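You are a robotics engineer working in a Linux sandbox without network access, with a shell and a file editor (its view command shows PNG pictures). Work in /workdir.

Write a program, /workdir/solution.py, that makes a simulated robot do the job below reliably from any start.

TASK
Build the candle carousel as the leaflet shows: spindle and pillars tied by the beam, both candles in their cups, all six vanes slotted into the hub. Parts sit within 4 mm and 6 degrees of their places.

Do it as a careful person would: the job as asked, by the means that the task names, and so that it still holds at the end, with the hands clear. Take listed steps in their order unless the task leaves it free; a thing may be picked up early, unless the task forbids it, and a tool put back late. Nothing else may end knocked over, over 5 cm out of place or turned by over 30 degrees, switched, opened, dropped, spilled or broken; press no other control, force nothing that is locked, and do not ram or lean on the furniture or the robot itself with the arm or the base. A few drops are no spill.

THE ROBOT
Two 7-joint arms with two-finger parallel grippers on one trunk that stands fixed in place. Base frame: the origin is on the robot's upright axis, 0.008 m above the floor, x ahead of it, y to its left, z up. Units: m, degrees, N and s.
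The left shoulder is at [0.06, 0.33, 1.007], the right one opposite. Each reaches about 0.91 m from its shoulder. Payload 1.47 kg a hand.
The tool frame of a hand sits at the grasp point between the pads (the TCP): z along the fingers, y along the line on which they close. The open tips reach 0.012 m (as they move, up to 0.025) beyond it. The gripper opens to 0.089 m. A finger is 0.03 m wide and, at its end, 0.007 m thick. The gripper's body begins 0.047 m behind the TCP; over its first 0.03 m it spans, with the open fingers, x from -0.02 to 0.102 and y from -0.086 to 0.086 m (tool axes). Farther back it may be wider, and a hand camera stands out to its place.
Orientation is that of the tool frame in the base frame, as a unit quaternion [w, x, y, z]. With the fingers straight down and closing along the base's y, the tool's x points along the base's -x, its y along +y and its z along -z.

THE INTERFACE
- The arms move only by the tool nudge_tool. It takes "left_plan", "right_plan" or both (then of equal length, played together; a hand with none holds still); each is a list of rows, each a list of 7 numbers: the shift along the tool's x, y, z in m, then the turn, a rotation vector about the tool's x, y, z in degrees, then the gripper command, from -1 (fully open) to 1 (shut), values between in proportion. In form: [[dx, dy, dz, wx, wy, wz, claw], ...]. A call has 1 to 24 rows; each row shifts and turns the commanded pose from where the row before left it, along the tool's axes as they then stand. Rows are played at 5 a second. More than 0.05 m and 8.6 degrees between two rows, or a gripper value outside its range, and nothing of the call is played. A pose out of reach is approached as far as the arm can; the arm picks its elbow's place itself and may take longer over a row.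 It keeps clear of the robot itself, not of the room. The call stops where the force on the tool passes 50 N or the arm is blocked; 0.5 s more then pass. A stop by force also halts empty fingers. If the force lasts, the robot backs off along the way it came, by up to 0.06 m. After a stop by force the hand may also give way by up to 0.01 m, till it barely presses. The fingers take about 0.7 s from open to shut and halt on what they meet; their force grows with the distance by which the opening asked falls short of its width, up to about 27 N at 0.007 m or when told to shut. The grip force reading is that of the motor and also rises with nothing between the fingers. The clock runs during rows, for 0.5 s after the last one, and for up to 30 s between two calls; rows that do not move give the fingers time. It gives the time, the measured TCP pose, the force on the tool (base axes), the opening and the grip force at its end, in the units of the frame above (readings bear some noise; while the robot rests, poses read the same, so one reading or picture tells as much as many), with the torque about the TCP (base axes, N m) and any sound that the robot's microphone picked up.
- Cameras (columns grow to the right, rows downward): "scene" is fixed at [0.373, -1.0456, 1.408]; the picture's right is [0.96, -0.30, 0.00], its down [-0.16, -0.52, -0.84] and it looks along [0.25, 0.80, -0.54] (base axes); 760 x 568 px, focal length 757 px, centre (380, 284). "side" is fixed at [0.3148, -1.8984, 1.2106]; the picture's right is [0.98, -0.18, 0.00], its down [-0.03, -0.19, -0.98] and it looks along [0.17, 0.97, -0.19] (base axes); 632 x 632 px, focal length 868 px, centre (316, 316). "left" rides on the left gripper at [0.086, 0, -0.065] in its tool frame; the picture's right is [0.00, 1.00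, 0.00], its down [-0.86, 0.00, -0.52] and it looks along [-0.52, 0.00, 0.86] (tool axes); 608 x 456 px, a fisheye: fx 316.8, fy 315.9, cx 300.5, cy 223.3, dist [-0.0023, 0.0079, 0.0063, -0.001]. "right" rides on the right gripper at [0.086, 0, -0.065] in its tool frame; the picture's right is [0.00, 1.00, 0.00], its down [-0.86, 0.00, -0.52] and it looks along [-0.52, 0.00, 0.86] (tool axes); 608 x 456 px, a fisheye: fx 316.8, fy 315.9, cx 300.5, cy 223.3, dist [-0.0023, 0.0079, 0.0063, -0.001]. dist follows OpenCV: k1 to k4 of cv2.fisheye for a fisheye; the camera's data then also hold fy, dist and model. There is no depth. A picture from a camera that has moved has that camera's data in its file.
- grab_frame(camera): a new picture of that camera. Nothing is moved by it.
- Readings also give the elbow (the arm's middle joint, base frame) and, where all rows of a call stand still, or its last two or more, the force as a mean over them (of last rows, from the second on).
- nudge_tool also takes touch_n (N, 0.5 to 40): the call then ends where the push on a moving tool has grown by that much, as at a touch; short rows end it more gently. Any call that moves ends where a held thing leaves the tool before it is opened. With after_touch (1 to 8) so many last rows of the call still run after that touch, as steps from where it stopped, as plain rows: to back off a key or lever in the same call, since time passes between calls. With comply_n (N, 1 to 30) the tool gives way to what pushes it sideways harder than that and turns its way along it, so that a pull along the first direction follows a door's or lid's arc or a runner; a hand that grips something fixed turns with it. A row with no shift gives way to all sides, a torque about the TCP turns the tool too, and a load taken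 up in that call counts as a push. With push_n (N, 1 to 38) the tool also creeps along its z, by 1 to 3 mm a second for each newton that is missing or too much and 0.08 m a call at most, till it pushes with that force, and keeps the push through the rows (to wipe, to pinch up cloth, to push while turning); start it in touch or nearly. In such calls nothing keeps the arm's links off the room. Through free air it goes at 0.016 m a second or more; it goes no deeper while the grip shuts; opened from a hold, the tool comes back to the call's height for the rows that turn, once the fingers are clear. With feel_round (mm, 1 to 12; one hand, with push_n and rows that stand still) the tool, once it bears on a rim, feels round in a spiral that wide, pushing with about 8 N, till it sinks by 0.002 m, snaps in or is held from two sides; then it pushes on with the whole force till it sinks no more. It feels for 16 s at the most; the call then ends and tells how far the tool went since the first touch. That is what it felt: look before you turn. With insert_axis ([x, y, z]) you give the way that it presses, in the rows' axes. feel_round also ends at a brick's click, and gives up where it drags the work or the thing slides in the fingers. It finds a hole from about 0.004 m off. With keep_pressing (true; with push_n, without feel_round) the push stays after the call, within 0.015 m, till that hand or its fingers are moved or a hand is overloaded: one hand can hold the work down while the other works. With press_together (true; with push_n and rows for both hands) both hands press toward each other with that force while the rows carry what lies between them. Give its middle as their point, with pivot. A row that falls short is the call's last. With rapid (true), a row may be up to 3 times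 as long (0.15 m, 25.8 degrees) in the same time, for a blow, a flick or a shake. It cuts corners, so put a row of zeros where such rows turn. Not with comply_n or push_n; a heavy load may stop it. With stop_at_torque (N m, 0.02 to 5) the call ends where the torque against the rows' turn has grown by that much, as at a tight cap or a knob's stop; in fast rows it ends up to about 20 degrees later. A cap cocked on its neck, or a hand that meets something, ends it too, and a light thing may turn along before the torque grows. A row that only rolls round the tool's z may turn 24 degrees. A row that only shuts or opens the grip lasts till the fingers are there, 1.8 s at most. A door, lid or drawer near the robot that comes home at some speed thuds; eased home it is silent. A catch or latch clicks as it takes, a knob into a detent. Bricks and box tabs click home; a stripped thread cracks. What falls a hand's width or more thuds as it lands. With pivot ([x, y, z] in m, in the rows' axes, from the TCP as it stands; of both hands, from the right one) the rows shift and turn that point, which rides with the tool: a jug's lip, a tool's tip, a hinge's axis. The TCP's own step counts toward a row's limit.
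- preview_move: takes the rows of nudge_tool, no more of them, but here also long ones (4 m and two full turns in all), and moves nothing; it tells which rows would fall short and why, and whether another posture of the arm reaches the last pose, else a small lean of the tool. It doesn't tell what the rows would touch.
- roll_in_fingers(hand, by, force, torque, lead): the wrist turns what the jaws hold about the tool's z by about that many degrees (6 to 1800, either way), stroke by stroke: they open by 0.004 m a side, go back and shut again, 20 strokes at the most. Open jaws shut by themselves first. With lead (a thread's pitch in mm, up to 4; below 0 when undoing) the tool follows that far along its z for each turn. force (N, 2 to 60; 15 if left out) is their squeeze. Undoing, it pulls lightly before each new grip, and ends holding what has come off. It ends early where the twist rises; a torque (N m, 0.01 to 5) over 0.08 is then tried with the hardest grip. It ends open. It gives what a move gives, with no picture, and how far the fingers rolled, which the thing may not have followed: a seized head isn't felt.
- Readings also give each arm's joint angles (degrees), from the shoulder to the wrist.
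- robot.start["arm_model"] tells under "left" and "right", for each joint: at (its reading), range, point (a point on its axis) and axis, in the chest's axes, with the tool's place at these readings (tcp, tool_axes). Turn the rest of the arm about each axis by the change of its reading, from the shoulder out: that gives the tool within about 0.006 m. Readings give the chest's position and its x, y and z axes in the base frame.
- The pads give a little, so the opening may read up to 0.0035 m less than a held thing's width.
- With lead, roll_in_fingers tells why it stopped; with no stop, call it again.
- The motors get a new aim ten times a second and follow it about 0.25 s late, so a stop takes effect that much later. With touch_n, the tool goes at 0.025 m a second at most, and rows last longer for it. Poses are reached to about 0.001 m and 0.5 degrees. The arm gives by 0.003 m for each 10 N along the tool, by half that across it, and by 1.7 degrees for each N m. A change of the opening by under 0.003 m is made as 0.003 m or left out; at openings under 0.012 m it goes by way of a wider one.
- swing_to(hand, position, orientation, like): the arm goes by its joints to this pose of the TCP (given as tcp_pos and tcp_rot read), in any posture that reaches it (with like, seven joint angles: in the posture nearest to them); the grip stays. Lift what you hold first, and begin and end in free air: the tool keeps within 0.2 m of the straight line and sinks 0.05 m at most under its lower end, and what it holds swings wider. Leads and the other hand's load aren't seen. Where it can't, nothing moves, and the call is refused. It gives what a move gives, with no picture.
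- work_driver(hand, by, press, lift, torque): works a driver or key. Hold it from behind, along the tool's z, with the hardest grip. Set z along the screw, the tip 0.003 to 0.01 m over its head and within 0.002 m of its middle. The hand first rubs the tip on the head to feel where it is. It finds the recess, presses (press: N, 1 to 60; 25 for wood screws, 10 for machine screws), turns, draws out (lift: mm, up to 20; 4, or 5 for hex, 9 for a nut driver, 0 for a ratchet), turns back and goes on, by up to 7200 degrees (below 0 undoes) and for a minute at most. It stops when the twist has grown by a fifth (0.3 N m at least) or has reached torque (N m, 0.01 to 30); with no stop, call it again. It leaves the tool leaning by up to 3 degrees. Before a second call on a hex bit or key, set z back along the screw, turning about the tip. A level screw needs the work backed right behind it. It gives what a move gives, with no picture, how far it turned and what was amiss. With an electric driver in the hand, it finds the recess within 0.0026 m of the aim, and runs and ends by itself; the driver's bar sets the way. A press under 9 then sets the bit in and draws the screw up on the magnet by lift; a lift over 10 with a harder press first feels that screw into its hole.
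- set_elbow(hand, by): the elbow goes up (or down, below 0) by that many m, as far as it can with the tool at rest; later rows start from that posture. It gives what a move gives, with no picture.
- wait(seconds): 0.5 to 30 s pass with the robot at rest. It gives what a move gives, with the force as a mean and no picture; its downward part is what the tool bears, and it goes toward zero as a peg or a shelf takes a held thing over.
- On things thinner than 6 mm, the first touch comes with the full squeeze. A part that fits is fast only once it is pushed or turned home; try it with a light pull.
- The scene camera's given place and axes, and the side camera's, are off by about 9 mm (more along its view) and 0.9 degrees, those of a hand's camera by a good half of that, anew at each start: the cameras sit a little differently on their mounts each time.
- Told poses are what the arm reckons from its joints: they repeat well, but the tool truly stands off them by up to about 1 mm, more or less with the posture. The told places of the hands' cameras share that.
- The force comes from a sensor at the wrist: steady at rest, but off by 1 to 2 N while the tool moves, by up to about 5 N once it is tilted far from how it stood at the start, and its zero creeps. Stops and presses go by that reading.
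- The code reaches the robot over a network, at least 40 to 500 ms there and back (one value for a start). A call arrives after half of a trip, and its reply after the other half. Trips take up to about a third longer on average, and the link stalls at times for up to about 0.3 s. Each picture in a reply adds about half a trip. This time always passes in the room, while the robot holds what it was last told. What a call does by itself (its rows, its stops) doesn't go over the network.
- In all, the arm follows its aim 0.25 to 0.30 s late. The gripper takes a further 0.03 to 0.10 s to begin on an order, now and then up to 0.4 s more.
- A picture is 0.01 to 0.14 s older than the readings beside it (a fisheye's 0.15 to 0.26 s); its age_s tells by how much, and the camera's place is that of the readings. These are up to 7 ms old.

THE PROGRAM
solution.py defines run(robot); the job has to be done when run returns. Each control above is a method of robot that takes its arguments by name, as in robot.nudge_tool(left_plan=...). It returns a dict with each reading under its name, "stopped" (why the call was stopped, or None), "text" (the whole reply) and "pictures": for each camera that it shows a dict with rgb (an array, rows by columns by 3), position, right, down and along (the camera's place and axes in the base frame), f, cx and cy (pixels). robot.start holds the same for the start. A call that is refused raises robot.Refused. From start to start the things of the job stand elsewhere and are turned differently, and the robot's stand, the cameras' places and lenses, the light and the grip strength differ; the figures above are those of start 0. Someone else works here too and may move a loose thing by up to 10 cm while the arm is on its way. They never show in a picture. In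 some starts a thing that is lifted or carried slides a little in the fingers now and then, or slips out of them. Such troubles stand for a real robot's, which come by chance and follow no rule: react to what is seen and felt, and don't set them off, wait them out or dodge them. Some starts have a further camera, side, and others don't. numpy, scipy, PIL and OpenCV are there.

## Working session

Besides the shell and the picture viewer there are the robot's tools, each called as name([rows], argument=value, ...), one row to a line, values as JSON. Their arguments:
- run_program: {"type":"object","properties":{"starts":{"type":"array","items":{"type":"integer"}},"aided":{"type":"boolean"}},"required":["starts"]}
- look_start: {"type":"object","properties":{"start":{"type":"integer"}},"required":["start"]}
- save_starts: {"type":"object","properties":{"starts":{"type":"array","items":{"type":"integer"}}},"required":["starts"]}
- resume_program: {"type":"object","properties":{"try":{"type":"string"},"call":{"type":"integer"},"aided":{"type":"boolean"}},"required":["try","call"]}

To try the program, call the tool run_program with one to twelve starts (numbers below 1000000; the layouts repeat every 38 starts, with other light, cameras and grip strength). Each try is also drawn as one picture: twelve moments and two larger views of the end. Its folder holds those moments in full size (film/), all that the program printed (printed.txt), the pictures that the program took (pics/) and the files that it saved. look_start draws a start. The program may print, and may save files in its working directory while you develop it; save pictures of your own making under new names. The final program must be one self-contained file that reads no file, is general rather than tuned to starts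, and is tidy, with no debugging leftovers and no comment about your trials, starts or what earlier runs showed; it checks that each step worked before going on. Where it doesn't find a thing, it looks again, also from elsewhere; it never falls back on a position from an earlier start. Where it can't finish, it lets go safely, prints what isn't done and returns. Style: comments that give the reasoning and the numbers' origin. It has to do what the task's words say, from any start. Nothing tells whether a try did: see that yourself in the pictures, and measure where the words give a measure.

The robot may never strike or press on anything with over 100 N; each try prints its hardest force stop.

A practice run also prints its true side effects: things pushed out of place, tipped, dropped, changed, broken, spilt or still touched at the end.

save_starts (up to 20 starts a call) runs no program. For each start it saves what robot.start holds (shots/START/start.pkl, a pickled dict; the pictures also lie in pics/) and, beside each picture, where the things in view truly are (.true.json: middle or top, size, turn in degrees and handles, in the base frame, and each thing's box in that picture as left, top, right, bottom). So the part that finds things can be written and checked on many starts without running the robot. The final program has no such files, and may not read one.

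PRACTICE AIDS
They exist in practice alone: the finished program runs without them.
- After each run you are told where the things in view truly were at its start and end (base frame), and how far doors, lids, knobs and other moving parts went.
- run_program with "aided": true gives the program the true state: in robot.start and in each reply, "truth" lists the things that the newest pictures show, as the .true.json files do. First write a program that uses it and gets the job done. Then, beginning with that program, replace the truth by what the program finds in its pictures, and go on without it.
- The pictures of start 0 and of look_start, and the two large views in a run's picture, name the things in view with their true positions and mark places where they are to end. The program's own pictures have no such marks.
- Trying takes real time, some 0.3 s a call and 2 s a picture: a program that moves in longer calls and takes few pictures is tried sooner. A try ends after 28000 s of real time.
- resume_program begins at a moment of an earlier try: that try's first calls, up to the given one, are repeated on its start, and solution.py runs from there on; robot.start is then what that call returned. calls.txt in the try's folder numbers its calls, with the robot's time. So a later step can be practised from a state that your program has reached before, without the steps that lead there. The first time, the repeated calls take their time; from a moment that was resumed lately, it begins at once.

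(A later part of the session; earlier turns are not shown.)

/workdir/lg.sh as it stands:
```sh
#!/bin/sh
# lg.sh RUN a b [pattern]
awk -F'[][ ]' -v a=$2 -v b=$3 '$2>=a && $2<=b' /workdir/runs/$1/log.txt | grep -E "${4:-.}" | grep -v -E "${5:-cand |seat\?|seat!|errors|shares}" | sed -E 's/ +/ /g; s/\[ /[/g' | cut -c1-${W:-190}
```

```bash
cd /workdir && cat src/c_parts.py
```

```text
# ======================================================================================
# The parts: paints, measures (mm, taken from close pictures) and ways to hold them
# ======================================================================================

ANY, RED, WOOD, BROWN, BRASS, WHITE, BLACK, BLUE = range(8)


def ramp(values, zero, one):
    return np.clip((values - zero) / (one - zero), 0, 1)


def hues(rgb):
    """Log ratios of red and of blue to green, which shade and exposure leave alone."""
    logs = np.log(cv2.GaussianBlur(rgb.astype(np.float32), (0, 0), 0.7) + 6)
    return logs[..., [0, 2]] - logs[..., [1]]


def colour_cast(rgb):
    """How far a camera's hues are off, going by the blue table top."""
    hue = hues(rgb)
    blue = hue[(hue[..., 1] - hue[..., 0] > 0.15) & (rgb[..., 1] > 50)]
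    return np.median(blue, 0) - [-0.18, 0.15] if len(blue) > 10000 else np.zeros(2)


def paint_maps(rgb, cast):
    """For each paint, how well each pixel matches it; the bounds lie between the paints' hues."""
    red, blue = (hues(rgb) - cast.astype(np.float32)).transpose(2, 0, 1)
    bright = rgb.max(2).astype(np.float32)
    warm, ruddy = ramp(red - blue, 0.15, 0.35), red + 0.7 * blue
    return np.array([
        np.full(red.shape, 0.7),
        ramp(red + 1.3 * blue, 0.2, 0.45),
        warm * ramp(ruddy, 0.135, 0.085) * ramp(ruddy, -0.17, -0.09),
        warm * ramp(ruddy, 0.07, 0.12) * ramp(ruddy, 0.45, 0.3),
        warm * ramp(ruddy, -0.03, -0.15),
        ramp(np.hypot(red - 0.03, blue + 0.05), 0.18, 0.1) * ramp(bright, 55, 85),
        ramp(bright, 90, 60),
        ramp(blue - red, 0.05, 0.15)], np.float32)


SOCKET_SPAN, CUP_SPAN = 68, 71            # from the base's middle, along its x and its y
PLATE_TOP, SOCKET_TOP, BEARING_TOP = 18.7, 34, 38
PEG, PILLAR_LENGTH, SPINDLE_LENGTH = 12, 166, 200
BEAM_HEIGHT = 13
HUB_FLAT, HUB_HEIGHT = 26, 22
VANE_HALF = 5.9                           # half the height and width of a vane's root
BLADE_TWIST = 35


def mirrored(half):
    """An outline from its half at negative y."""
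    return half + [(x, -y) for x, y in half[::-1] if y]


def base_shape():
    shape = Shape('base')
    shape.lathe([(0, 3), (97, 3), (97, 9.6), (91.7, 9.6), (91.7, PLATE_TOP), (0, PLATE_TOP)],
                BROWN, rims=(1, 2, 4), flanks=False)
    for side in (-1, 1):
        shape.lathe([(11.8, PLATE_TOP), (11.8, 33.7), (5, 33.7), (5, PLATE_TOP)],
                    RED, (side * SOCKET_SPAN, 0), rims=(1, 2))
        shape.lathe([(16.4, PLATE_TOP), (16.4, 24.2), (10, 24.2), (10, 33.8), (7.7, 33.8)],
                    BRASS, (0, side * CUP_SPAN), rims=(1, 3))
    shape.lathe([(8.8, PLATE_TOP), (8.8, BEARING_TOP), (3, BEARING_TOP)], BRASS, rims=(1,))
    return shape.finish()


def spindle_shape():
    shape = Shape('spindle')
    shape.lathe([(0, 0), (2.4, 0), (2.4, 23.3)], ANY, rims=(1,))
    shape.lathe([(0, 23.3), (43.8, 23.3), (43.8, 27.7), (0, 27.7)], WHITE, rims=(1, 2))
    shape.lathe([(6.5, 27.7), (6.5, 133.5), (0, 133.5)], WOOD, rims=(1,))
    shape.lathe([(2.5, 133.5), (2.5, 199.6), (0, 199.6)], ANY, rims=(1,))
    # The figures on the disc may stand any way round, so they count as one drum.
    shape.cylinder(38, 33, 46, ANY)
    shape.cylinder(32, 46, 72, ANY)
    return shape.finish()


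def pillar_shape():
    shape = Shape('pillar')
    foot = [(0, 0.3), (4.45, 0.3), (4.45, 12.3), (9, 12.3), (9, 20), (6.4, 25), (8.3, 30), (7, 35)]
    shape.lathe(foot + [(r, PILLAR_LENGTH - z) for r, z in foot[::-1]], WOOD, rims=(1, 3, 12, 14))
    return shape.finish()


def candle_shape():
    shape = Shape('candle')
    shape.lathe([(0, 0), (6.9, 0), (6.9, 63.6), (1, 72), (0, 72)], RED, rims=(1, 2))
    return shape.finish()


def beam_shape():
    shape = Shape('beam')
    shape.slab((-83.9, 83.9), (-11.95, 11.95), (0.1, BEAM_HEIGHT - 0.1), RED)
    for x, radius in ((-SOCKET_SPAN, 4.7), (0, 2.9), (SOCKET_SPAN, 4.7)):
        shape.lathe([(11, BEAM_HEIGHT), (radius, BEAM_HEIGHT), (radius, 0), (11, 0)],
                    RED, (x, 0), rims=(1, 2))
    return shape.finish()


SLOT = mirrored([(0, -2.9), (-3.7, -2.9), (-3.7, -5.3), (-10.3, -5.3)])


def hub_shape():
    shape = Shape('hub')
    half_side = HUB_FLAT * np.tan(np.pi / 6)
    side = np.array([(0, -half_side)] + SLOT) + [HUB_FLAT, 0]
    outline = np.vstack([side @ turn(Z, 60 * k)[:2, :2].T for k in range(6)])
    shape.prism(outline, 0, HUB_HEIGHT, RED, walls=False)
    shape.prism(outline[::len(side)], 0, HUB_HEIGHT, RED, lid=False)
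    shape.lathe([(3, 10), (3, 0), (10, 0)], RED, rims=(1,))
    for k in range(3):
        shape.box((-HUB_FLAT, HUB_FLAT), (-half_side, half_side), (0, HUB_HEIGHT), RED, turn(Z, 60 * k))
    return shape.finish()


def vane_shape():
    """The origin lies in the slot's mouth, x runs to the blade's tip."""
    shape = Shape('vane')
    heights = (-VANE_HALF, VANE_HALF)
    shape.prism(mirrored([(-9.7, -4.78), (-4, -4.78), (-4, -2.53), (0.6, -2.53)]), *heights,
                WOOD, skip=(3,))
    shape.prism(mirrored([(0.6, -2.53), (0.6, -VANE_HALF), (24, -VANE_HALF)]), -5.65, 5.65,
                WOOD, skip=(5,))
    shape.box((-9.7, -4), (-4.78, 4.78), heights, WOOD)
    shape.box((-5, 2), (-2.53, 2.53), heights, WOOD)
    shape.box((0.6, 24), heights, (-5.65, 5.65), WOOD)
    blade = turn(X, BLADE_TWIST)
    shape.prism(mirrored([(24, -7.8), (74.2, -19.7), (82, -11.9), (84.1, 0)]), -1.2, 1.2,
                WOOD, blade, skip=(6,))
    for start, end, half_width in ((23, 82, 7.6), (35, 82, 10.4), (48, 80, 13.5), (61, 77, 16.6)):
        shape.box((start, end), (-half_width, half_width), (-1.2, 1.2), WOOD, blade)
    return shape.finish()


def plank_shape(name, long, wide, high):
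    shape = Shape(name)
    shape.slab((-long / 2, long / 2), (-wide / 2, wide / 2), (0, high), BROWN)
    return shape.finish()


def leaflet_shape():
    """A tent of card whose printed side faces -y."""
    shape = Shape('leaflet')
    front = shift(y=-96 * MM) @ turn(X, -20)
    shape.prism([(-210, 0), (210, 0), (210, 2), (-210, 2)], 0, 281, WHITE, front)
    # Its foot stands out against the table; the rest is as pale as the wall behind it.
    shape.box((-210, 210), (0, 3), (0, 30), WHITE, front)
    shape.box((-210, 210), (0, 3), (30, 281), ANY, front)
    shape.box((-210, 210), (-3, 0), (0, 281), ANY, shift(y=96 * MM) @ turn(X, 20))
    return shape.finish()


def finger_root(gap):
    """A finger hangs on a 55 mm link, so it comes forward as it shuts (mm along the tool's z)."""
    return -90.9 + np.sqrt(55 ** 2 - (gap / 2 - 9) ** 2)


FINGER_LENGTH, FINGER_HALF = 59.5, 15


@functools.lru_cache(64)
def hand_shape(gap):
    """The gripper in the tool frame at an opening in mm, with its camera and the last link."""
    shape = Shape('hand')
    y, z = gap / 2, finger_root(gap)
    for side in (turn(Z, 0), turn(Z, 180)):
        finger = side @ shift(0, (y + 0.1) * MM, z * MM)
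        pad = [(-14.6, 24), (14.6, 24), (14.6, 57.4), (12.6, 59.4), (-12.6, 59.4), (-14.6, 57.4)]
        shape.prism(pad, -6.8, 0, BLACK, finger @ turn(X, 90), walls=False, skip=(0, 2, 4))
        for x in (-1, 1):
            shape.edge((16 * x, 6.8, 47), (16 * x, 6.8, 57), x * X, Y, BLACK, finger)
            shape.edge((15.3 * x, 2, 59), (15.3 * x, 7, 59), x * X, Z, BLACK, finger)
            shape.edge((14 * x, 8, 43.45), (14 * x, 11, 43.45), x * X, Z, BLACK, finger)
        shape.box((-14.6, 14.6), (0, 6.8), (36, 58.8), BLACK, finger)
        shape.box((-14, 14), (0.5, 11.5), (15, 43.4), BLACK, finger)
        shape.box((-16, 16), (3, 22), (6, 24), BLACK, finger)
        shape.box((-12, 12), (12, 34), (-8, 12), BLACK, finger)
        for start, end, half_width in (((0, 35, -91), (0, y + 26, z), 7),
                                       ((0, 20, -76), (0, y + 11, z + 15), 16)):
            link = side @ frame(np.array(start) * MM, np.subtract(end, start), X)
            shape.box((-half_width, half_width), (-7, 7), (0, 55), BLACK, link)
    shape.box((-21, 21), (-50, 50), (-110, -47), WHITE)
    shape.box((-32, 32), (-48, 48), (-150, -88), WHITE)
    shape.cylinder(40, -290, -135, WHITE)
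    shape.box((-62, -30), (-16, 16), (-114, -72), BLACK)
    shape.finish()
    # The camera and its stalk are there to be kept clear of; they hide nothing from the camera.
    stalk = np.array([(93, 0, -75, 27), (68, 0, -102, 13), (50, 0, -118, 13)]) * MM
    shape.balls = np.vstack([shape.balls, stalk])
    return shape


BASE, SPINDLE, PILLAR, CANDLE = base_shape(), spindle_shape(), pillar_shape(), candle_shape()
BEAM, HUB, VANE = beam_shape(), hub_shape(), vane_shape()
RAIL, BLOCK = plank_shape('rail', 276, 40, 26), plank_shape('block', 280, 60, 23)
LEAFLET = leaflet_shape()
RODS = SPINDLE, PILLAR, CANDLE

DOWN = turn(X, 180)    # fingers down, camera toward +x


def raised(mm):
    return shift(z=mm * MM)


# How each thing rests above the table top, and the turn after which it looks the same again.
RESTS = {
    BASE: [(raised(0), 180)], RAIL: [(raised(0), 180)], BLOCK: [(raised(0), 180)],
    LEAFLET: [(turn(Z, -160), 140)],
    SPINDLE: [(raised(0), 1), (raised(1.2) @ turn(Y, 29.5), 360)],
    PILLAR: [(raised(10), 1), (raised(9) @ turn(Y, 90), 180)],
    CANDLE: [(raised(5), 1), (raised(0), 1), (raised(7) @ turn(Y, 90), 360)],
    BEAM: [(raised(0), 180), (raised(12) @ turn(X, 90), 180)],
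    HUB: [(raised(0), 60), (raised(HUB_HEIGHT) @ turn(X, 180), 60), (raised(HUB_FLAT) @ turn(Y, 90), 360)],
    VANE: [(raised(20.1) @ turn(Y, 3), 360), (raised(11) @ turn(Y, 6.5) @ turn(X, -33.5), 360)],
}
# The rests in which a part is put down to be taken anew.
LAYOVERS = {shape: rests if shape in (BEAM, HUB) else rests[1:] for shape, rests in RESTS.items()}


def tumbles(shape):
    """Rests after a fall: at any slope, on the table or on a plank or the base, some 22 mm up."""
    slopes, rolls = {PILLAR: (range(20, 91, 10), [0]), CANDLE: (range(0, 151, 15), [0]),
                     SPINDLE: (range(0, 121, 12), [0]), HUB: (range(0, 181, 20), [0]),
                     BEAM: (range(0, 61, 10), range(0, 180, 45)),
                     VANE: (range(-48, 49, 16), range(0, 180, 30))}[shape]
    poses = [turn(Y, slope) @ turn(X, roll) for slope in slopes for roll in rolls]
    return [(shift(z=floor - (apply(pose, shape.balls[:, :3])[:, 2] - 0.8 * shape.balls[:, 3]).min()) @ pose, 360)
            for pose in poses for floor in (2 * MM, 22 * MM)]


ROUND = [turn(Z, angle) for angle in range(0, 360, 15)]
# The poses, in a part's own frame, in which it is the same as before.
SYMMETRIES = {
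    SPINDLE: ROUND, CANDLE: ROUND, BASE: ROUND,
    PILLAR: ROUND + [raised(PILLAR_LENGTH) @ turn(X, 180) @ spin for spin in ROUND],
    BEAM: [side @ spin for side in (raised(0), raised(BEAM_HEIGHT) @ turn(X, 180)) for spin in ROUND[::12]],
    HUB: ROUND[::4], VANE: [turn(X, 0), turn(X, 180)],
}

# The leaflet's steps in their order: where each part sits on the base, or a vane on the hub.
NEEDLE_TIP, HUB_HOLE = 220.2, 16
SEATS = {
    SPINDLE: [raised(NEEDLE_TIP - SPINDLE_LENGTH)],
    PILLAR: [shift(x=side * SOCKET_SPAN * MM) @ raised(21) for side in (-1, 1)],
    CANDLE: [shift(y=side * CUP_SPAN * MM) @ raised(20.3) for side in (-1, 1)],
    BEAM: [raised(174.6)],
    HUB: [raised(NEEDLE_TIP - HUB_HOLE)],
    VANE: [turn(Z, 60 * k) @ shift(x=25.85 * MM) @ raised(16.1) for k in range(6)],
}
# The turns about its upright axis with which a part may go into its seat.
SPINS = {SPINDLE: ROUND, PILLAR: ROUND, CANDLE: ROUND, BEAM: ROUND[::12], HUB: ROUND, VANE: ROUND[:1]}


class Grasp:
    """The tool's pose on a part, the fingers closing along the part's y on width (mm).

    The tool points down, leaning toward +x by pitch. The fingers' lowest corner, or for a
    pitch of 0 the middle of their ends, lies at (x, z). They open by slack a side to get there.
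    """

    def __init__(self, width, pitch, x, z, slack, cost=0.0, turned=np.eye(4), firm=True):
        tip = finger_root(width) + FINGER_LENGTH
        self.pose = (turned @ shift(x * MM, 0, z * MM) @ turn(Y, -pitch) @ DOWN
                     @ shift(np.sign(pitch) * FINGER_HALF * MM, 0, -tip * MM))
        self.width, self.gap, self.cost, self.firm = width, width + 2 * slack, cost, firm
        self.pitch = pitch  # DEV


def crossing(width, height, pitch, beyond, cost=0.0):
    """A grasp on a rod along z, which the tool's axis crosses at height, beyond (mm) from the tips."""
    sine, cosine = np.sin(np.radians(pitch)), np.cos(np.radians(pitch))
    return Grasp(width, pitch, beyond * sine - np.sign(pitch) * FINGER_HALF * cosine,
                 height - beyond * cosine - FINGER_HALF * abs(sine), 8, cost)


def rod_grasps(width, height, pitches):
    """Deep grasps, and shallow ones whose tips end 5.5 mm past the axis, for a rod that lies."""
    shallow = [(pitch, (5.5 - FINGER_HALF * np.cos(np.radians(pitch))) / abs(np.sin(np.radians(pitch))))
               for pitch in (-60, -45, 45, 60, 75, 90)]
    return ([crossing(width, height, pitch, 12, 0.4 * (pitch < 0)) for pitch in pitches]
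            + [crossing(width, height, pitch, beyond, 2.0 - abs(pitch) / 90) for pitch, beyond in shallow])


def slab_grasps(width, lowest, turned):
    """Grasps on a flat part, with the pads' patch about its middle."""
    return [Grasp(width, pitch, np.sign(pitch) * (abs(pitch) - 45) / 3.5, lowest, 7,
                  (abs(pitch) / 70) ** 2 + 0.3 * (pitch < 0), turn(Z, turned)) for pitch in (-35, -20, 0, 20, 35, 50, 62)]


def vane_grasps():
    """A finger is wider than a vane's root, so only its corner dips in between hub and blade,
    with the camera over the tenon. The loose grasps pinch a lying vane by its root's edges."""
    grasps = []
    for z, pitches, cost in ((-3.5, (35, 42, 50, 58), 0.0), (-1.0, (24, 32, 40, 50, 58), 0.8)):
        for pitch in pitches:
            slope = np.tan(np.radians(pitch))
            nearest, farthest = (6.6 - z) / slope, 21.8 - (5.5 - z) * slope
            grasps.append(Grasp(2 * VANE_HALF, pitch, -(nearest + farthest) / 2, z, 3,
                                cost + ((pitch - 40) / 30) ** 2, turn(Z, 180)))
    for roll, pitch, end in itertools.product((18, 34, 50), (-25, 0, 25, 45), (0, 180)):
        grasps.append(Grasp(15.5, pitch, (11 if pitch else 8) * np.cos(np.radians(end)), -5.5, 7,
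                            1.0 + abs(roll - 34) / 30, turn(X, roll) @ turn(Z, end), firm=False))
    return grasps


GRASPS = {
    SPINDLE: rod_grasps(13, 112, (-45, -30, 30, 45, 60, 75)),
    PILLAR: rod_grasps(14, 100, (-40, 35, 50, 65, 80)) + [crossing(18, 148, pitch, 12, 1.5) for pitch in (0, 20)],
    CANDLE: rod_grasps(14, 52, (-30, -15, 0, 15, 30, 45, 60)),
    BEAM: slab_grasps(24, 2, 0), HUB: slab_grasps(2 * HUB_FLAT, 3, 30), VANE: vane_grasps(),
}
HANDLES = GRASPS[VANE][:4]
```

```bash
cd /workdir && for s in 14 5 1; do echo == $s; grep -E 'peck hub' runs/022_start$s/log.txt | sed -E 's/ +/ /g; s/\[ /[/g' | cut -c1-130; done; echo == 15;  grep -E 'peck candle|made' runs/022_start15/log.txt | sed -E 's/ +/ /g; s/\[ /[/g' | cut -c1-130 | head -34
```

```text
== 14
[300 525s] peck hub [0. 0.] [0. 0.] left -0.2 of 16 True [0.43 -0.06] [-0.1 0. 0.9]
[309 535s] peck hub [-0.16 0.15] [0. 0.] left 16.1 of 16 True [0.37 -0.11] [-0.3 0. 1.2]
[315 542s] peck hub [0.03 -0.31] [0. 0.] left 15.8 of 16 True [0.68 0.53] [0.1 0. 1. ]
[321 548s] peck hub [0.23 0.3 ] [0. 0.] left 16.0 of 16 True [0.52 0.08] [0.1 -0.2 1. ]
[335 571s] peck hub [-0.43 -0.08] [0. 0.] left -0.5 of 16 True [0.31 0.19] [-0.1 -0.3 1. ]
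[344 581s] peck hub [0.41 -0.26] [0. 0.] left 15.4 of 16 True [0.46 0.24] [0.5 0.2 1.1]
[350 588s] peck hub [-0.14 0.52] [0. 0.] left 15.6 of 16 True [0.29 -0.28] [0.1 -0.1 0.9]
[356 594s] peck hub [-0.27 -0.52] [0. 0.] left 15.6 of 16 True [0.59 0.08] [-0.1 -0.2 1.3]
[370 616s] peck hub [0.58 0.21] [0. 0.] left -0.6 of 16 True [-0.21 0.08] [0.1 0. 0.9]
[379 626s] peck hub [-0.61 0.25] [0. 0.] left 15.6 of 16 True [0.1 0.35] [-0.3 -0.6 1.1]
[385 633s] peck hub [0.29 -0.63] [0. 0.] left 15.7 of 16 True [-0.03 0.16] [0.1 0. 0.9]
[391 639s] peck hub [0.22 0.7 ] [0. 0.] left 16.0 of 16 True [0.22 0. ] [0.2 -0.2 1. ]
[405 660s] peck hub [-0.66 -0.38] [0. 0.] left -0.3 of 16 True [0.56 -0.53] [0. 0. 1.1]
[414 671s] peck hub [0.77 -0.17] [0. 0.] left -0.5 of 16 True [0.28 0.15] [0.1 0.2 1.2]
[423 681s] peck hub [-0.47 0.67] [0. 0.] left 15.6 of 16 True [0.92 0.16] [0. 0.2 1.2]
[429 689s] peck hub [-0.11 -0.84] [0. 0.] left -0.4 of 16 True [0.73 -0.16] [0.1 -0.1 0.9]
== 5
[293 582s] peck hub [0. 0.] [0. 0.] left -0.6 of 16 True [0.48 0.28] [0.1 0. 1.1]
[302 595s] peck hub [-0.16 0.15] [0. 0.] left 16.1 of 16 True [0.39 0.07] [0.1 -0.2 1. ]
[308 603s] peck hub [0.03 -0.31] [0. 0.] left 16.0 of 16 True [0.68 -0.35] [-0.1 -0.1 0.7]
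[314 611s] peck hub [0.23 0.3 ] [0. 0.] left 15.9 of 16 True [0.66 -0.22] [0.1 0.2 1. ]
[327 636s] peck hub [-0.43 -0.08] [0. 0.] left -0.6 of 16 True [0.36 0.36] [0.1 0.1 1. ]
[336 649s] peck hub [0.41 -0.26] [0. 0.] left 15.7 of 16 True [0.84 0.36] [-0.3 -0.1 0.5]
[342 657s] peck hub [-0.14 0.52] [0. 0.] left 16.0 of 16 True [0.4 0.57] [0.2 0.1 1.2]
[348 666s] peck hub [-0.27 -0.52] [0. 0.] left 15.6 of 16 True [-0.08 0.03] [0.1 -0.1 1.1]
[360 689s] peck hub [0.58 0.21] [0. 0.] left -0.6 of 16 True [0.18 0.18] [-0.1 0.1 0.9]
[369 701s] peck hub [-0.61 0.25] [0. 0.] left 15.8 of 16 True [0.32 0.25] [0.1 -0.2 1. ]
[375 710s] peck hub [0.29 -0.63] [0. 0.] left 15.9 of 16 True [0.45 0.02] [0. 0. 1.]
[381 717s] peck hub [0.22 0.7 ] [0. 0.] left 15.9 of 16 True [0.6 -0.29] [0.3 -0.1 0.9]
[394 740s] peck hub [-0.66 -0.38] [0. 0.] left -0.4 of 16 True [0.68 0.17] [-0.2 0.2 0.6]
== 1
[299 612s] peck hub [0. 0.] [0. 0.] left -0.1 of 16 True [0.56 0.15] [-0.2 0.1 1.3]
[308 624s] peck hub [-0.16 0.15] [0. 0.] left 15.9 of 16 True [-0.23 0.34] [0.6 0. 0.7]
[314 632s] peck hub [0.03 -0.31] [0. 0.] left 15.9 of 16 True [0.38 -0.04] [0.4 0.4 0.7]
[320 640s] peck hub [0.23 0.3 ] [0. 0.] left 16.1 of 16 True [-0.17 0.09] [-0.1 0.2 1.3]
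[334 664s] peck hub [-0.43 -0.08] [0. 0.] left -0.3 of 16 True [-0.23 -0.07] [0.4 -0.3 0.9]
[343 676s] peck hub [0.41 -0.26] [0. 0.] left 16.3 of 16 True [-0.28 0.01] [-0.1 0. 0.9]
[349 686s] peck hub [-0.14 0.52] [0. 0.] left -0.0 of 16 True [-0.12 0.21] [-0.2 0. 0.8]
== 15
[59 114s] made? [-0.22 0.03 0.93 -0.22 0.35 0.14]
[101 184s] made? [-1.58 0.66 0.18 -0.15 0.34 -0.06]
[134 240s] made? [0.26 -0.2 0.91 -0.07 0.4 0.13]
[166 302s] peck candle [0. 0.] [0. 0.] left 1.4 of 13.5 True [-0.24 0.2 ] [0.2 0.2 1. ]
[169 303s] made? [1.95 -0.3 1.48 0.35 -2.15 0.08]
[197 357s] peck candle [0. 0.] [0. 0.] left 13.1 of 13.5 True [-0.01 -0.17] [-0.3 0.2 0.5]
[200 361s] peck candle [-0.16 0.15] [0. 0.] left 12.8 of 13.5 True [-0.38 -0.24] [0.2 -0.1 0.1]
[203 365s] peck candle [0.03 -0.31] [0. 0.] left 13.2 of 13.5 True [-0.02 0.04] [-0.2 -0.2 0.1]
[206 370s] peck candle [0.23 0.3 ] [0. 0.] left 13.3 of 13.5 True [-0.06 0.5 ] [-0.1 -0.1 0.1]
[220 403s] peck candle [-0.43 -0.08] [0. 0.] left 12.6 of 13.5 True [0.05 0.38] [-0.4 0.2 0.3]
[223 407s] peck candle [0.41 -0.26] [0. 0.] left 13.2 of 13.5 True [-0.27 0.08] [-0.7 0.1 0.9]
[226 411s] peck candle [-0.14 0.52] [0. 0.] left 12.9 of 13.5 True [-0.16 -0.09] [-0.1 0. 0.2]
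[229 415s] peck candle [-0.27 -0.52] [0. 0.] left 13.0 of 13.5 True [-0.36 0.15] [-0.3 0.5 0.1]
[242 444s] peck candle [0.58 0.21] [0. 0.] left 13.9 of 13.5 True [-0.03 -0.57] [-0.2 0.5 -0.2]
[245 448s] peck candle [-0.61 0.25] [0. 0.] left 12.6 of 13.5 True [0.43 0.35] [0. -0.3 0.2]
[248 453s] peck candle [0.29 -0.63] [0. 0.] left 13.4 of 13.5 True [-0.77 -0.17] [-0.3 0.1 0.2]
[251 457s] peck candle [0.22 0.7 ] [0. 0.] left 13.1 of 13.5 True [-0.18 -0.14] [-0.3 0.2 0.1]
[264 483s] peck candle [-0.66 -0.38] [0. 0.] left 13.0 of 13.5 True [0.07 -0.02] [-0.3 0.2 0.3]
[267 487s] peck candle [0.77 -0.17] [0. 0.] left 13.8 of 13.5 True [-0.27 -0.07] [0. 0.5 0.7]
[270 492s] peck candle [-0.47 0.67] [0. 0.] left 12.3 of 13.5 True [-0.18 -0.37] [-0.5 0.4 0.3]
[273 496s] peck candle [-0.11 -0.84] [0. 0.] left 14.1 of 13.5 True [-0.15 -0.5 ] [-0.2 0.1 0.5]
[286 522s] peck candle [0.67 0.57] [0. 0.] left 14.4 of 13.5 True [-0.09 -0.07] [0. 0.3 -0.2]
[289 527s] peck candle [-0.91 0.04] [0. 0.] left 1.2 of 13.5 True [-0.05 0.19] [-0.3 0.3 0.7]
[292 529s] made? [3.5 0.12 0.8 -0.35 -4.6 0.11]
[296 536s] peck candle [0.66 -0.66] [0. 0.] left 13.0 of 13.5 True [0.89 0.64] [0.6 0.4 0.2]
[299 540s] peck candle [-0.04 0.96] [0. 0.] left 14.1 of 13.5 True [-0.17 -0.08] [-0.3 -0.3 1. ]
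[313 569s] peck candle [-0.63 -0.75] [0. 0.] left 13.4 of 13.5 True [-0.09 0.45] [0.6 0.6 0.1]
[316 574s] peck candle [1. 0.13] [0. 0.] left 13.2 of 13.5 True [-0.52 0.45] [-0.6 0. 1.3]
[319 579s] peck candle [-0.85 0.59] [0. 0.] left 0.9 of 13.5 True [0.11 -0.08] [-0.4 -0.3 0.6]
[322 580s] made? [0.22 0.28 0.74 0.05 -0.67 -0.26]
[392 697s] made? [-0.11 0.02 -3.54 -0.45 0.62 -0. ]
[430 757s] made? [0.1 0.09 -0.75 -0.05 0.15 0.17]
[466 816s] made? [-0.05 0.27 0.1 0.61 -0.18 0.03]
[514 910s] made? [0.11 0.53 0.52 0.36 -4.31 0.15]
```

```bash
cd /workdir && cat tp.py; W=150 ./lg.sh 022_start13 505 513; W=150 ./lg.sh 022_start14 685 693;  W=150 ./lg.sh 022_start15 628 637; W=150 ./lg.sh 022_start1 570 580;  W=150 ./lg.sh 022_start9 455 470
```

```text
import sys,pickle,numpy as np
np.set_printoptions(precision=2,suppress=True,linewidth=200)
f=open('runs/'+sys.argv[1]+'/tape.pkl','rb'); pickle.load(f); i=0
while True:
    try: n,k,r=pickle.load(f)
    except EOFError: break
    i+=1
    if int(sys.argv[2])<=i<=int(sys.argv[3]):
        if isinstance(r,str): print(i,n,r); continue
        h=k.get('hand') or k.get('camera') or ('left' if 'left_plan' in k else 'right')
        if n not in('grab_frame','wait') and len(sys.argv)<6: print(i,n[:5],h,len(k.get(h+'_plan',[])),{a:b for a,b in k.items() if a[-2:]=='_n'} or '',r['t'],(r['stopped'] or '')[:50],np.array(r[h+'_tcp_pos'])*1e3,r[h+'_ft_force'],round(r[h+'_finger_gap']*1e3,1),np.array(r[h+'_joint angles']).round().astype(int).tolist(),r.get('sound') or '')
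        if len(sys.argv)>4 and n=='grab_frame':
            print(i,'  ',*[(t['name'].split()[-1],*(np.array(t['centre'])*1e3).round(1).tolist(),t['yaw'],t.get('tilt')) for t in r.get('truth') or [] if any(w in t['name'].split()[-1] for w in sys.argv[4].split(','))])
[506 1052s] measured hub ['0.92 49'] [0.99 0.46 0.01 0.61 3.43 -0.06] [0.39 0.39 0.33] 
[506 1052s] PLAN vane right 2.02 35 [24. 29. -0. 119. -18. 82. -148.] True [44. -5. 0. 130. 16. 25. -24.]
[512 1066s] pre-grasp vane 0.91 65 [0.23 0.05 -0.33 -0.07 -0.36 0.55]
[513 1070s] MISHAP vane 6 of 6 the fingers met something on their way to the vane
[686 1229s] measured hub ['0.89 63'] [0.5 0.18 0.04 0.02 2.16 -0.15] [0.4 0.39 0.34] 
[686 1229s] PLAN vane right 4.03 35 [36. 37. -0. 108. -41. 76. -164.] True [32. 15. 0. 109. 9. 24. -14.]
[692 1242s] pre-grasp vane 0.85 64 [0.68 -0.29 -0.43 -0.02 -0.11 0.16]
[693 1246s] MISHAP vane 6 of 6 the fingers met something on their way to the vane
[631 1157s] measured hub ['0.82 75', '0.91 71'] [-0.16 -0.82 0.07 2.78 -2.28 -0.15] [0.27 0.28 0.18] 
[631 1157s] measured vane ['0.93 43', '0.93 51'] [0. 0.62 0.14 -0.2 3.27 -0.7 ] [0.11 0.14 0.16] 
[631 1157s] PLACED vane [-12.39 -22.7 16.24] [0. 0.62 0.14 -0.2 3.27 -0.7 ]
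[631 1157s] PLAN vane right 1.51 35 [11. 37. 1. 109. 87. 44. -91.] True [58. -8. -1. 131. -40. 39. 79.]
[636 1170s] pre-grasp vane 0.94 63 [0.72 -0.09 0.22 0.02 0.09 -0.13]
[637 1174s] MISHAP vane 5 of 6 the fingers met something on their way to the vane
[570 1173s] peck vane [0.03 -0.31] [0. 0.] left 10.7 of 11.8 True [-0.07 0.51] [-0.1 -0.4 0.9]
[574 1176s] measured vane ['0.79 74', '0.83 21'] [-0.06 0.03 0.14 -0.03 0.07 -0.06] [0.09 0.09 0.17] 
[574 1176s] measured hub ['0.28 66', '0.85 44'] [-0.86 -0.82 0.19 1.86 2.46 -0.56] [0.31 0.32 0.24] 
[574 1176s] correction [0.45 0.71 0.29 0.65 -0.98 -0.4 ]
[577 1184s] peck vane [0.23 0.3 ] [0. 0.] left -1.4 of 11.8 True [-0.17 -0.05] [-0.1 -0.4 0.4]
[580 1186s] measured vane ['0.84 16', '0.60 7'] [-0.14 0.04 0.84 0.07 0.65 0.01] [0.47 0.34 1.9 ] 
[580 1186s] measured hub ['0.33 55', '0.84 55'] [-1.04 -1.19 0.26 0.3 2.36 0.34] [0.31 0.34 0.24] 
[580 1186s] MISHAP vane 5 of 6 the vane is not where it was
[456 981s] peck vane [0.03 -0.31] [0. 0.] left -1.3 of 11.8 True [-0.59 0.18] [0.1 0.1 1.3]
[459 982s] measured hub ['0.73 76', '0.94 74'] [-0.72 0.27 0.09 0.09 2.27 -0.06] [0.31 0.35 0.25] 
[459 982s] measured vane ['0.69 26', '0.00 5'] [0.9 0.07 0.49 0.07 0.5 0.1 ] [0.21 0.35 0.68] 
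[459 982s] made? [0.74 -0.03 0.59 -0.15 -2.08 0.08]
[464 990s] measured hub ['0.54 92', '0.94 76'] [0.25 0.07 0.09 -0.39 2.64 0.05] [0.32 0.34 0.24] 
[464 990s] measured vane ['0.89 35', '0.91 50'] [-0.21 -0.13 -1.45 -0.19 1.81 0.06] [0.16 0.15 0.27] 
[464 990s] PLACED vane [25.64 -0.13 14.65] [-0.21 -0.13 -1.45 -0.19 1.81 0.06]
[464 990s] TURN left 0.44 35 70
[470 1008s] measured hub ['0.90 64'] [-0.12 0.05 0.04 -0.72 2.89 0.13] [0.38 0.41 0.34] 
[470 1008s] pre-grasp vane 0.47 42 [0.5 0.3 0.49 2.65 1.52 -0.2 ]
[470 1008s] MISHAP vane 5 of 6 the vane is not where it was
```

```bash
cd /workdir && W=170 ./lg.sh 022_start14 295 312 . xxx | head -24; for s in 1 5 13; do grep -A5 'peck hub' runs/022_start$s/log.txt | grep -E 'made' | head -3; done; ls runs/022_start14/zoom30*
```

```text
[298 519s] measured hub ['0.92 50', '0.95 58', '0.96 106'] [0.29 0.17 0.44 -0.12 -0.13 -0. ] [0.07 0.07 0.12] 
[298 519s] measured beam ['0.96 71', '0.84 54', '0.81 28'] [-0.3 -0.34 -0.31 -0.02 -0.02 0.05] [0.17 0.17 0.13] 
[298 519s] errors [0.8 -0.2 0. 0.1 -0. -0.2] [0.3 0.6 -0.6 -0.1 -0.1 -0. ] [0.1 0. 0.6 0. -0.1 -0.1]
[298 519s] shares ba 0.76/339 sp 0.92/203 pi 0.88/85 pi 0.90/112 be 0.92/153 ca 0.94/92 ca 0.94/124 hu 0.98/214
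[298 519s] correction [0.01 -0.61 -0.49 0.08 -0.13 0.16]
[300 525s] peck hub [0. 0.] [0. 0.] left -0.2 of 16 True [0.43 -0.06] [-0.1 0. 0.9]
[303 526s] measured hub ['0.92 108', '0.92 36'] [-0.61 -0.34 -0.77 -0.77 1.44 -0.11] [0.09 0.08 0.16] 
[303 526s] measured beam ['0.86 39', '0.85 50'] [0.02 -0.1 -0.31 0.23 -0.21 -0.13] [0.24 0.2 0.23] 
[303 526s] errors [0.5 -0.1 1.1 -0.1 -0.3 -0.1] [0.6 0.5 -0.8 -0.2 -0.1 -0.2]
[303 526s] shares ba 0.73/238 sp 0.92/76 pi 0.71/14 pi 0.91/66 be 0.88/89 ca 0.95/74 ca 0.92/83 hu 0.94/144
[303 526s] made? [-3.2 -3.36 -0.53 -1.01 1.68 -0.56]
[307 531s] measured hub ['0.96 108', '0.95 58'] [0.48 0.22 0.49 0.61 -1.39 0.08] [0.1 0.08 0.16] 
[307 531s] measured beam ['0.73 30', '0.85 59'] [0.16 -0.27 -0.47 0.09 -0.01 -0.05] [0.24 0.2 0.2 ] 
[307 531s] errors [0.5 -0.1 0.6 -0.1 -0.2 -0.1] [0.5 0.7 -0.6 -0.1 -0.1 -0.1]
[307 531s] shares ba 0.78/234 sp 0.93/100 pi 0.71/14 pi 0.91/66 be 0.84/89 ca 0.96/82 ca 0.93/79 hu 0.98/166
[307 531s] correction [2.67 2.56 -0.37 0.38 -0.26 0.29]
[309 535s] peck hub [-0.16 0.15] [0. 0.] left 16.1 of 16 True [0.37 -0.11] [-0.3 0. 1.2]
[302 613s] made? [-3.83 -2.94 -0.36  0.19 -0.04 -0.37]
[337 665s] made? [-3.31  2.21  0.28  0.07  0.    0.24]
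[352 687s] made? [ 1.91 -2.07  0.69 -0.    0.46  0.25]
[296 583s] made? [-2.65 -2.27 -0.01  0.39  0.01  0.3 ]
[330 637s] made? [ 2.32 -2.1   0.1  -0.03 -0.51 -0.09]
[363 690s] made? [-2.87 -2.46  0.06  0.03  0.15 -0.03]
[288 563s] made? [ 2.23  2.1   0.51  0.22 -0.17  0.3 ]
[297 576s] made? [ 1.93  2.17  0.37 -0.39 -0.25  0.44]
runs/022_start14/zoom303.jpg
runs/022_start14/zoom307.jpg
```

```bash
cd /workdir && cat src/d_vision.py
```

```text
# ======================================================================================
# Seeing: fitting shapes to the edges in the hand cameras' pictures
# ======================================================================================

class Placed:
    """A pose that a fit may adjust."""

    def __init__(self, pose):
        self.pose = pose


class Thing(Placed):
    """A shape with a pose: in the tool frame of the arm that holds it, in the frame of the
    part that bears it, or else in the base frame."""

    def __init__(self, shape, pose, holder=None, bearer=None):
        super().__init__(pose)
        self.shape, self.holder, self.bearer = shape, holder, bearer

    @property
    def place(self):
        """Its pose in the base frame."""
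        if self.holder:
            return self.holder.pose @ self.holder.error.pose @ self.pose
        return self.bearer.place @ self.pose if self.bearer else self.pose

    def chain(self):
        return [self] + (self.bearer.chain() if self.bearer else [])


def doubt(mm, degrees, axes=np.eye(4)):
    """The covariance of a pose, from its spreads along and about the given axes of its frame."""
    spreads = np.r_[np.broadcast_to(mm, 3) * MM, np.radians(np.broadcast_to(degrees, 3))]
    basis = np.kron(np.eye(2), axes[:3, :3])
    basis[:3, 3:] = np.cross(axes[:3, 3], axes[:3, :3].T).T
    return basis @ np.diag(spreads ** 2) @ basis.T


def level_doubt(thing, mm, degrees):
    """The same along the room's axes, about the thing's middle."""
    return doubt(mm, degrees, frame(thing.shape.middle, thing.place[2, :3], thing.place[0, :3]))


class View:
    """A picture from a hand camera, with how both hands stood when it was taken."""

    def __init__(self, picture, arm, arms):
        self.picture, self.arm = picture, arm
        self.told = {each: each.pose for each in arms}
        self.errors = {each: each.error for each in arms}
        self.hands = [each.hand for each in arms]
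        # Light blurs before the camera's gamma is put on, so edges are found with that undone.
        self.rgb = 81 * (picture['rgb'].astype(np.float32) / 130) ** 1.6
        self.paints = paint_maps(picture['rgb'], arm.cast)

    def tool(self, arm):
        return self.told[arm] @ self.errors[arm].pose

    @property
    def camera(self):
        return self.tool(self.arm) @ self.arm.mount.pose

    def place(self, thing):
        return self.tool(thing.holder) @ thing.pose if thing.holder else thing.place

    def pixels(self, points):
        """Where points of the base frame show."""
        return project(self.picture, apply(inverse(self.camera), points))

    def shows(self, points, things=(), grow=1.0 * MM):
        """Which points lie in the picture, with neither a hand nor one of things before them."""
        shown = in_picture(self.picture, self.pixels(points))
        placed = [(thing.shape, self.place(thing)) for thing in (*self.hands, *things)]
        return shown & ~hidden(self.camera[:3, 3], points, placed, grow)


def told_camera(picture):
    return frame(picture['position'], np.array(picture['along']), np.array(picture['right']))


def project(lens, points):
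    """OpenCV's fisheye model, from the camera's frame to pixels."""
    off_axis = np.hypot(points[..., 0], points[..., 1]) + 1e-12
    angle = np.arctan2(off_axis, points[..., 2])
    bent = np.minimum(angle, 1.6) ** 2
    scale = angle * np.polyval([*lens['dist'][::-1], 1], bent) / off_axis
    return points[..., :2] * scale[..., None] * [lens['f'], lens['fy']] + [lens['cx'], lens['cy']]


def in_picture(lens, pixels, border=4):
    """Inside the frame, and inside the lens's circle, which cuts the corners off at 1.08 f."""
    rows, columns = lens['rgb'].shape[:2]
    inside = (pixels > border) & (pixels < [columns - 1 - border, rows - 1 - border])
    return inside.all(-1) & (length(pixels - [lens['cx'], lens['cy']]) < 1.08 * lens['f'] - border)


def hidden(eye, points, placed, grow):
    """Which points are hidden from eye by any of the (shape, pose) pairs."""
    result = np.zeros(len(points), bool)
    rays = points - eye
    for shape, pose in placed:
        middle = apply(pose, shape.middle) - eye
        share = np.clip(rays @ middle / (rays ** 2).sum(1), 0, 1)
        near = ~result & (length(share[:, None] * rays - middle) < shape.radius + 2 * grow)
        if near.any():
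            back = inverse(pose)
            result[near] = shape.hides(apply(back, eye), apply(back, points[near]), grow)
    return result


def sample(image, pixels, how=cv2.INTER_LINEAR):
    """The image's values at a two-dimensional array of pixels."""
    return cv2.remap(image, pixels.astype(np.float32), None, how, borderMode=cv2.BORDER_REPLICATE)


class Trace:
    """What one view shows across each visible edge point of one thing, reach pixels each way."""

    STEP = 0.5    # pixels between the samples across an edge
    SIDE = 4      # samples from an edge to where its two sides show their own colours

    def __init__(self, view, thing, others, reach):
        self.view, self.thing = view, thing
        pose = view.place(thing)
        points, across, paints, free = thing.shape.outline(apply(inverse(pose), view.camera[:3, 3]))
        world = apply(pose, points)
        covers = [(other.shape, view.place(other)) for other in (*view.hands, *others)
                  if other is not thing]
        # Very near the lens, the shape's own small errors would count for many pixels.
        shown = in_picture(view.picture, view.pixels(world)) & (length(world - view.camera[:3, 3]) > 55 * MM)
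        shown[shown] = ~hidden(view.camera[:3, 3], world[shown], covers, 0.8 * MM)
        self.points, self.paints, self.free = points[shown], paints[shown], free[shown]
        self.count = len(self.points)
        if self.count:
            to_camera = inverse(view.camera) @ pose
            self.across = rotate(to_camera, across[shown])
            sights = apply(to_camera, self.points)
            # An edge is good to 0.4 pixels, and the shapes are good to 0.2 mm.
            self.noise = np.hypot(0.4, 0.2 * MM * view.picture['f'] / length(sights))
            self.read(unit(sights), reach)

    def read(self, sights, reach):
        view, side = self.view, self.SIDE
        half = int(reach / self.STEP) + 1
        self.offsets = np.arange(-half, half + 1) * self.STEP
        steps = np.arange(-half - side, half + side + 1) * self.STEP / view.picture['f']
        lines = sights[:, None] + steps[:, None] * self.across[:, None]
        # Three lines side by side average the grain out without blurring the edge.
        along = 0.8 * np.cross(sights, self.across)[:, None] / view.picture['f']
        pixels = [project(view.picture, lines + k * along) for k in (-1, 0, 1)]
        colours = sum(sample(view.rgb, p, cv2.INTER_CUBIC) for p in pixels) / 3
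        self.slope = length(colours[:, side + 1:1 - side] - colours[:, side - 1:-side - 1])
        painted = np.zeros(lines.shape[:2])
        for paint in set(self.paints):
            painted[self.paints == paint] = sample(view.paints[paint], pixels[1][self.paints == paint])
        self.inside, outside = painted[:, :-2 * side], painted[:, 2 * side:]
        # An edge counts by its contrast, up to a limit, and more with the right paint within.
        contrast = self.slope / (self.slope + 3 + 0.05 * colours[:, side:-side].mean(2))
        ends = np.where(self.free[:, None], np.maximum(self.inside - outside, 0), 0)
        self.strength = contrast * (0.25 + 0.5 * self.inside + 0.5 * ends)

    def drift(self):
        """How far, in pixels across the edges, the points have gone since they were traced."""
        to_camera = inverse(self.view.camera) @ self.view.place(self.thing)
        return self.view.picture['f'] * (unit(apply(to_camera, self.points)) * self.across).sum(1)

    def nearest_edges(self, drift):
        """For each point the best edge near its drift: where it is, and how clear."""
        before, here, after = self.slope[:, :-2], self.slope[:, 1:-1], self.slope[:, 2:]
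        peak = (here >= before) & (here > after)
        bend = np.minimum(before - 2 * here + after, -1e-6)
        places = self.offsets[1:-1] + self.STEP * np.clip(0.5 * (before - after) / bend, -1, 1)
        clear = peak * self.strength[:, 1:-1]
        best = (clear / (1 + ((places - drift[:, None]) / 2) ** 2)).argmax(1)
        rows = np.arange(self.count)
        return places[rows, best], clear[rows, best]

    def gradient(self, loose):
        """Pixels of drift for each point, per step of each loose pose in its own frame."""
        view, thing = self.view, self.thing
        world = apply(view.place(thing), self.points)
        pull = rotate(view.camera, self.across)
        pull *= view.picture['f'] / length(world - view.camera[:3, 3])[:, None]
        links = [(view.arm.mount, view.camera, -1), (view.errors[view.arm], view.tool(view.arm), -1)]
        links += [(link, view.place(link), 1) for link in thing.chain()]
        if thing.holder:
            links.append((view.errors[thing.holder], view.tool(thing.holder), 1))
        result = np.zeros((self.count, 6 * len(loose)))
        for placed, pose, sign in links:
            if placed in loose:
                back, at = inverse(pose), 6 * loose.index(placed)
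                local = rotate(back, pull)
                result[:, at:at + 6] += sign * np.c_[local, np.cross(apply(back, world), local)]
        return result

    def equations(self, loose, tolerance):
        """This trace's share of the normal equations, with the right side as the last column."""
        drift = self.drift()
        places, clear = self.nearest_edges(drift)
        misses = (places - drift) / self.noise
        weights = (clear / 0.6) ** 2 / (1 + (misses / tolerance) ** 2 / 2) ** 2    # stray edges fade out
        # Light and shade swell, shrink or shift a whole outline a little; that tells nothing of its pose.
        common = np.c_[0.7 * self.free, 0.25 * self.across]
        rows = np.c_[common, self.gradient(loose) / self.noise[:, None], misses]
        terms = rows.T @ (rows * weights[:, None])
        return terms[4:-1, 4:] - terms[4:-1, :4] @ np.linalg.solve(terms[:4, :4] + np.eye(4), terms[:4, 4:])


def trace_all(views, things, others, reach):
    traces = [Trace(view, thing, others, reach) for view in views for thing in things]
    return [trace for trace in traces if trace.count]


class Fit:
    """Moves the poses in doubts till things lie on their edges in the views.

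    Each keeps within its covariance of its prior, or else of where it is now. others are the
    things that may stand in the way.
    """

    def __init__(self, views, doubts, others=(), priors=()):
        self.views, self.others, self.loose = views, others, list(doubts)
        self.priors = {placed: placed.pose for placed in doubts} | dict(priors)
        self.doubts = {placed: covariance.copy() for placed, covariance in doubts.items()}
        for placed, covariance in self.doubts.items():
            if isinstance(placed, Thing) and placed.shape in RODS:
                covariance[5], covariance[:, 5], covariance[5, 5] = 0, 0, 1e-10

    def hunt(self, placed, things, reach, views=None):
        """Bring things onto their edges from up to reach pixels away, by moving one pose.

        Many poses are tried on the edges read once; the best of them breed the next round,
        while the edges are blurred less and less.
        """
        traces = trace_all(views or self.views, things, self.others, reach)
        if not traces:
            return
        gradient = np.vstack([trace.gradient([placed]) for trace in traces]).astype(np.float32)
        strength = np.vstack([trace.strength for trace in traces]).astype(np.float32)
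        strength = np.pad(strength - strength.mean(1, keepdims=True), ((0, 0), (1, 1)))
        starts = np.arange(len(strength)) * strength.shape[1]
        root = np.linalg.cholesky(self.doubts[placed])
        now = np.linalg.solve(root, untwist(inverse(self.priors[placed]) @ placed.pose))
        random = np.random.default_rng(0)
        tried = now + random.normal(size=(2000, 6)) * np.linspace(0, 1.5, 2000)[:, None] ** 0.5
        for blur in np.geomspace(reach / 6, 0.5, 6):
            blurred = cv2.GaussianBlur(strength, (0, 1), blur / Trace.STEP).ravel()
            columns = ((tried - now) @ root.T).astype(np.float32) @ gradient.T / Trace.STEP
            columns = np.clip(columns + strength.shape[1] / 2, 0, strength.shape[1] - 1).astype(int)
            scores = blurred[starts + columns].mean(1) - 0.001 * (tried ** 2).sum(1)
            best = tried[np.argsort(-scores)[:40]]
            scatter = 0.6 * np.linalg.cholesky(np.cov(best.T) + 1e-4 * np.eye(6))
            parents = best[(random.random(500) ** 2 * len(best)).astype(int)]
            tried = np.vstack([now, best, parents + random.normal(size=parents.shape) @ scatter.T])
        placed.pose = placed.pose @ twist(root @ (best[0] - now))

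    def settle(self, things, reaches=(3, 2)):
        """Least squares on the nearest edges. Returns each pose's remaining doubt."""
        loose = self.loose
        normal = firmness = block_diag(*(np.linalg.inv(self.doubts[placed]) for placed in loose))
        for reach in reaches:
            traces = trace_all(self.views, things, self.others, reach)
            for tolerance in reach * np.array([1.0, 0.6, 0.4, 0.4]):
                normal = firmness.copy()
                push = -firmness @ np.concatenate([untwist(inverse(self.priors[placed]) @ placed.pose)
                                                   for placed in loose])
                for trace in traces:
                    terms = trace.equations(loose, tolerance)
                    normal += terms[:, :-1]
                    push += terms[:, -1]
                for placed, step in zip(loose, np.linalg.solve(normal, push).reshape(-1, 6)):
                    placed.pose = placed.pose @ twist(step)
        covariance = np.linalg.inv(normal)
        return {placed: covariance[6 * i:6 * i + 6, 6 * i:6 * i + 6] for i, placed in enumerate(loose)}


def agreement(views, thing, others=()):
    """The share of a thing's visible outline that the pictures bear out, and its point count."""
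    borne, count = 0.0, 0
    for trace in trace_all(views, [thing], others, 2):
        places, clear = trace.nearest_edges(np.zeros(trace.count))
        painted = trace.inside[:, len(trace.offsets) // 2] > 0.2
        borne += (trace.free & painted & (np.abs(places) < 1) & (clear > 0.2)).sum()
        count += trace.free.sum()
    return borne / (count + 3), count


def gone(views, thing, others):
    """Whether the pictures show a good part of a thing's place, and it isn't there."""
    share, count = agreement(views, thing, others)
    return count > 50 and share < 0.3
```

```bash
cd /workdir && W=170 ./lg.sh 022_start15 174 222 . xxx | head -40; ls runs/022_start15/zoom19*  runs/022_start15/zoom21*
```

```text
[174 309s] measured candle ['0.90 38', '0.86 40'] [0.01 -0.06 1.14 0.16 0.55 -0. ] [0.71 0.13 0.28] 
[174 309s] measured spindle ['0.78 42', '0.82 63'] [-0.33 0.08 -0.03 -1.73 0.3 -0. ] [0.12 0.19 0.15] 
[174 309s] errors [0.2 0.5 -0.1 0. 0.3 -0.1] [0.1 -1.2 -0.5 -0.4 0. -0.2]
[174 309s] shares ba 0.74/225 sp 0.82/105 pi 0.95/130 pi 0.94/138 ca 0.91/78
[174 309s] PLACED candle [-0.04 -71.05 21.44] [0.01 -0.06 1.14 0.16 0.55 -0. ]
[174 309s] PLAN candle left 0.35 15 [14. 38. 0. 94. 0. 32. -1.] True [29. -5. -0. 154. -13. 17. 27.]
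[179 319s] pre-grasp candle 0.88 38 [-1.68 -0.79 0.01 0. 0. -0. ]
[181 324s] gap 13.7 [-0.2 -0.7 0. ]
[185 332s] watch 5.04 [207.05 -119.54 73.09] [13. 61. -0. 67. 56. 104. -51.]
[189 341s] watch 6.9 [-80. -138.56 277.13] [35. -21. 2. 149. 55. 30. -114.]
[195 352s] measured candle ['0.88 37', '0.18 14', '0.81 34'] [0.07 0.15 3.22 0.19 -0.15 -0. ] [0.19 0.08 0.22] 
[195 352s] measured spindle ['0.87 116', '0.87 123', '0.91 66'] [-0.25 0.04 0.44 -0.18 -0.38 0. ] [0.09 0.09 0.11] 
[195 352s] errors [0.3 0.6 -0.2 0.1 -0. -0.1] [0.4 -0.7 -0. -0.3 -0.1 -0. ] [-0.1 0.1 0. -0. 0.3 -0.1]
[195 352s] shares ba 0.79/380 sp 0.90/305 pi 0.93/171 pi 0.91/239 ca 0.92/110 ca 0.77/85
[195 352s] correction [-0.5 0.81 -2.8 0.02 0.41 -0.11]
[197 357s] peck candle [0. 0.] [0. 0.] left 13.1 of 13.5 True [-0.01 -0.17] [-0.3 0.2 0.5]
[198 358s] correction [-0.12 0.22 0.12 -0.01 0.35 -0.17]
[200 361s] peck candle [-0.16 0.15] [0. 0.] left 12.8 of 13.5 True [-0.38 -0.24] [0.2 -0.1 0.1]
[201 362s] correction [-0.32 0.08 0.12 -0.01 0.35 -0.17]
[203 365s] peck candle [0.03 -0.31] [0. 0.] left 13.2 of 13.5 True [-0.02 0.04] [-0.2 -0.2 0.1]
[204 367s] correction [-0.14 0.79 0.22 -0.01 0.35 -0.17]
[206 370s] peck candle [0.23 0.3 ] [0. 0.] left 13.3 of 13.5 True [-0.06 0.5 ] [-0.1 -0.1 0.1]
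[207 371s] watch 4.98 [207.05 -119.54 73.09] [13. 61. -0. 66. 56. 105. -51.]
[211 381s] watch 7.9 [-80. -138.56 277.13] [35. -21. 2. 149. 55. 30. -114.]
[217 397s] measured candle ['0.93 37', '0.00 12', '0.72 26'] [-0.25 0.01 0.31 0.2 1.36 0. ] [0.19 0.09 0.2 ] 
[217 397s] measured spindle ['0.83 116', '0.85 122', '0.92 63'] [-0.16 0.03 0.71 -0.3 -0.38 0. ] [0.09 0.09 0.12] 
[217 397s] errors [0.4 0.3 -0.5 -0. -0.1 -0. ] [0.7 -0.8 0.2 -0.2 -0.2 0. ] [-0.2 0. 0.4 -0.2 0.3 -0.3]
[217 397s] shares ba 0.79/375 sp 0.88/301 pi 0.93/164 pi 0.91/239 ca 0.94/105 ca 0.74/75
[217 397s] correction [-1.19 -0.03 -0.32 -0.01 -0.91 -0.07]
[220 403s] peck candle [-0.43 -0.08] [0. 0.] left 12.6 of 13.5 True [0.05 0.38] [-0.4 0.2 0.3]
[221 404s] correction [0.2 0.21 -0.44 0.06 0.07 -0.1 ]
runs/022_start15/zoom195.jpg
runs/022_start15/zoom217.jpg
```

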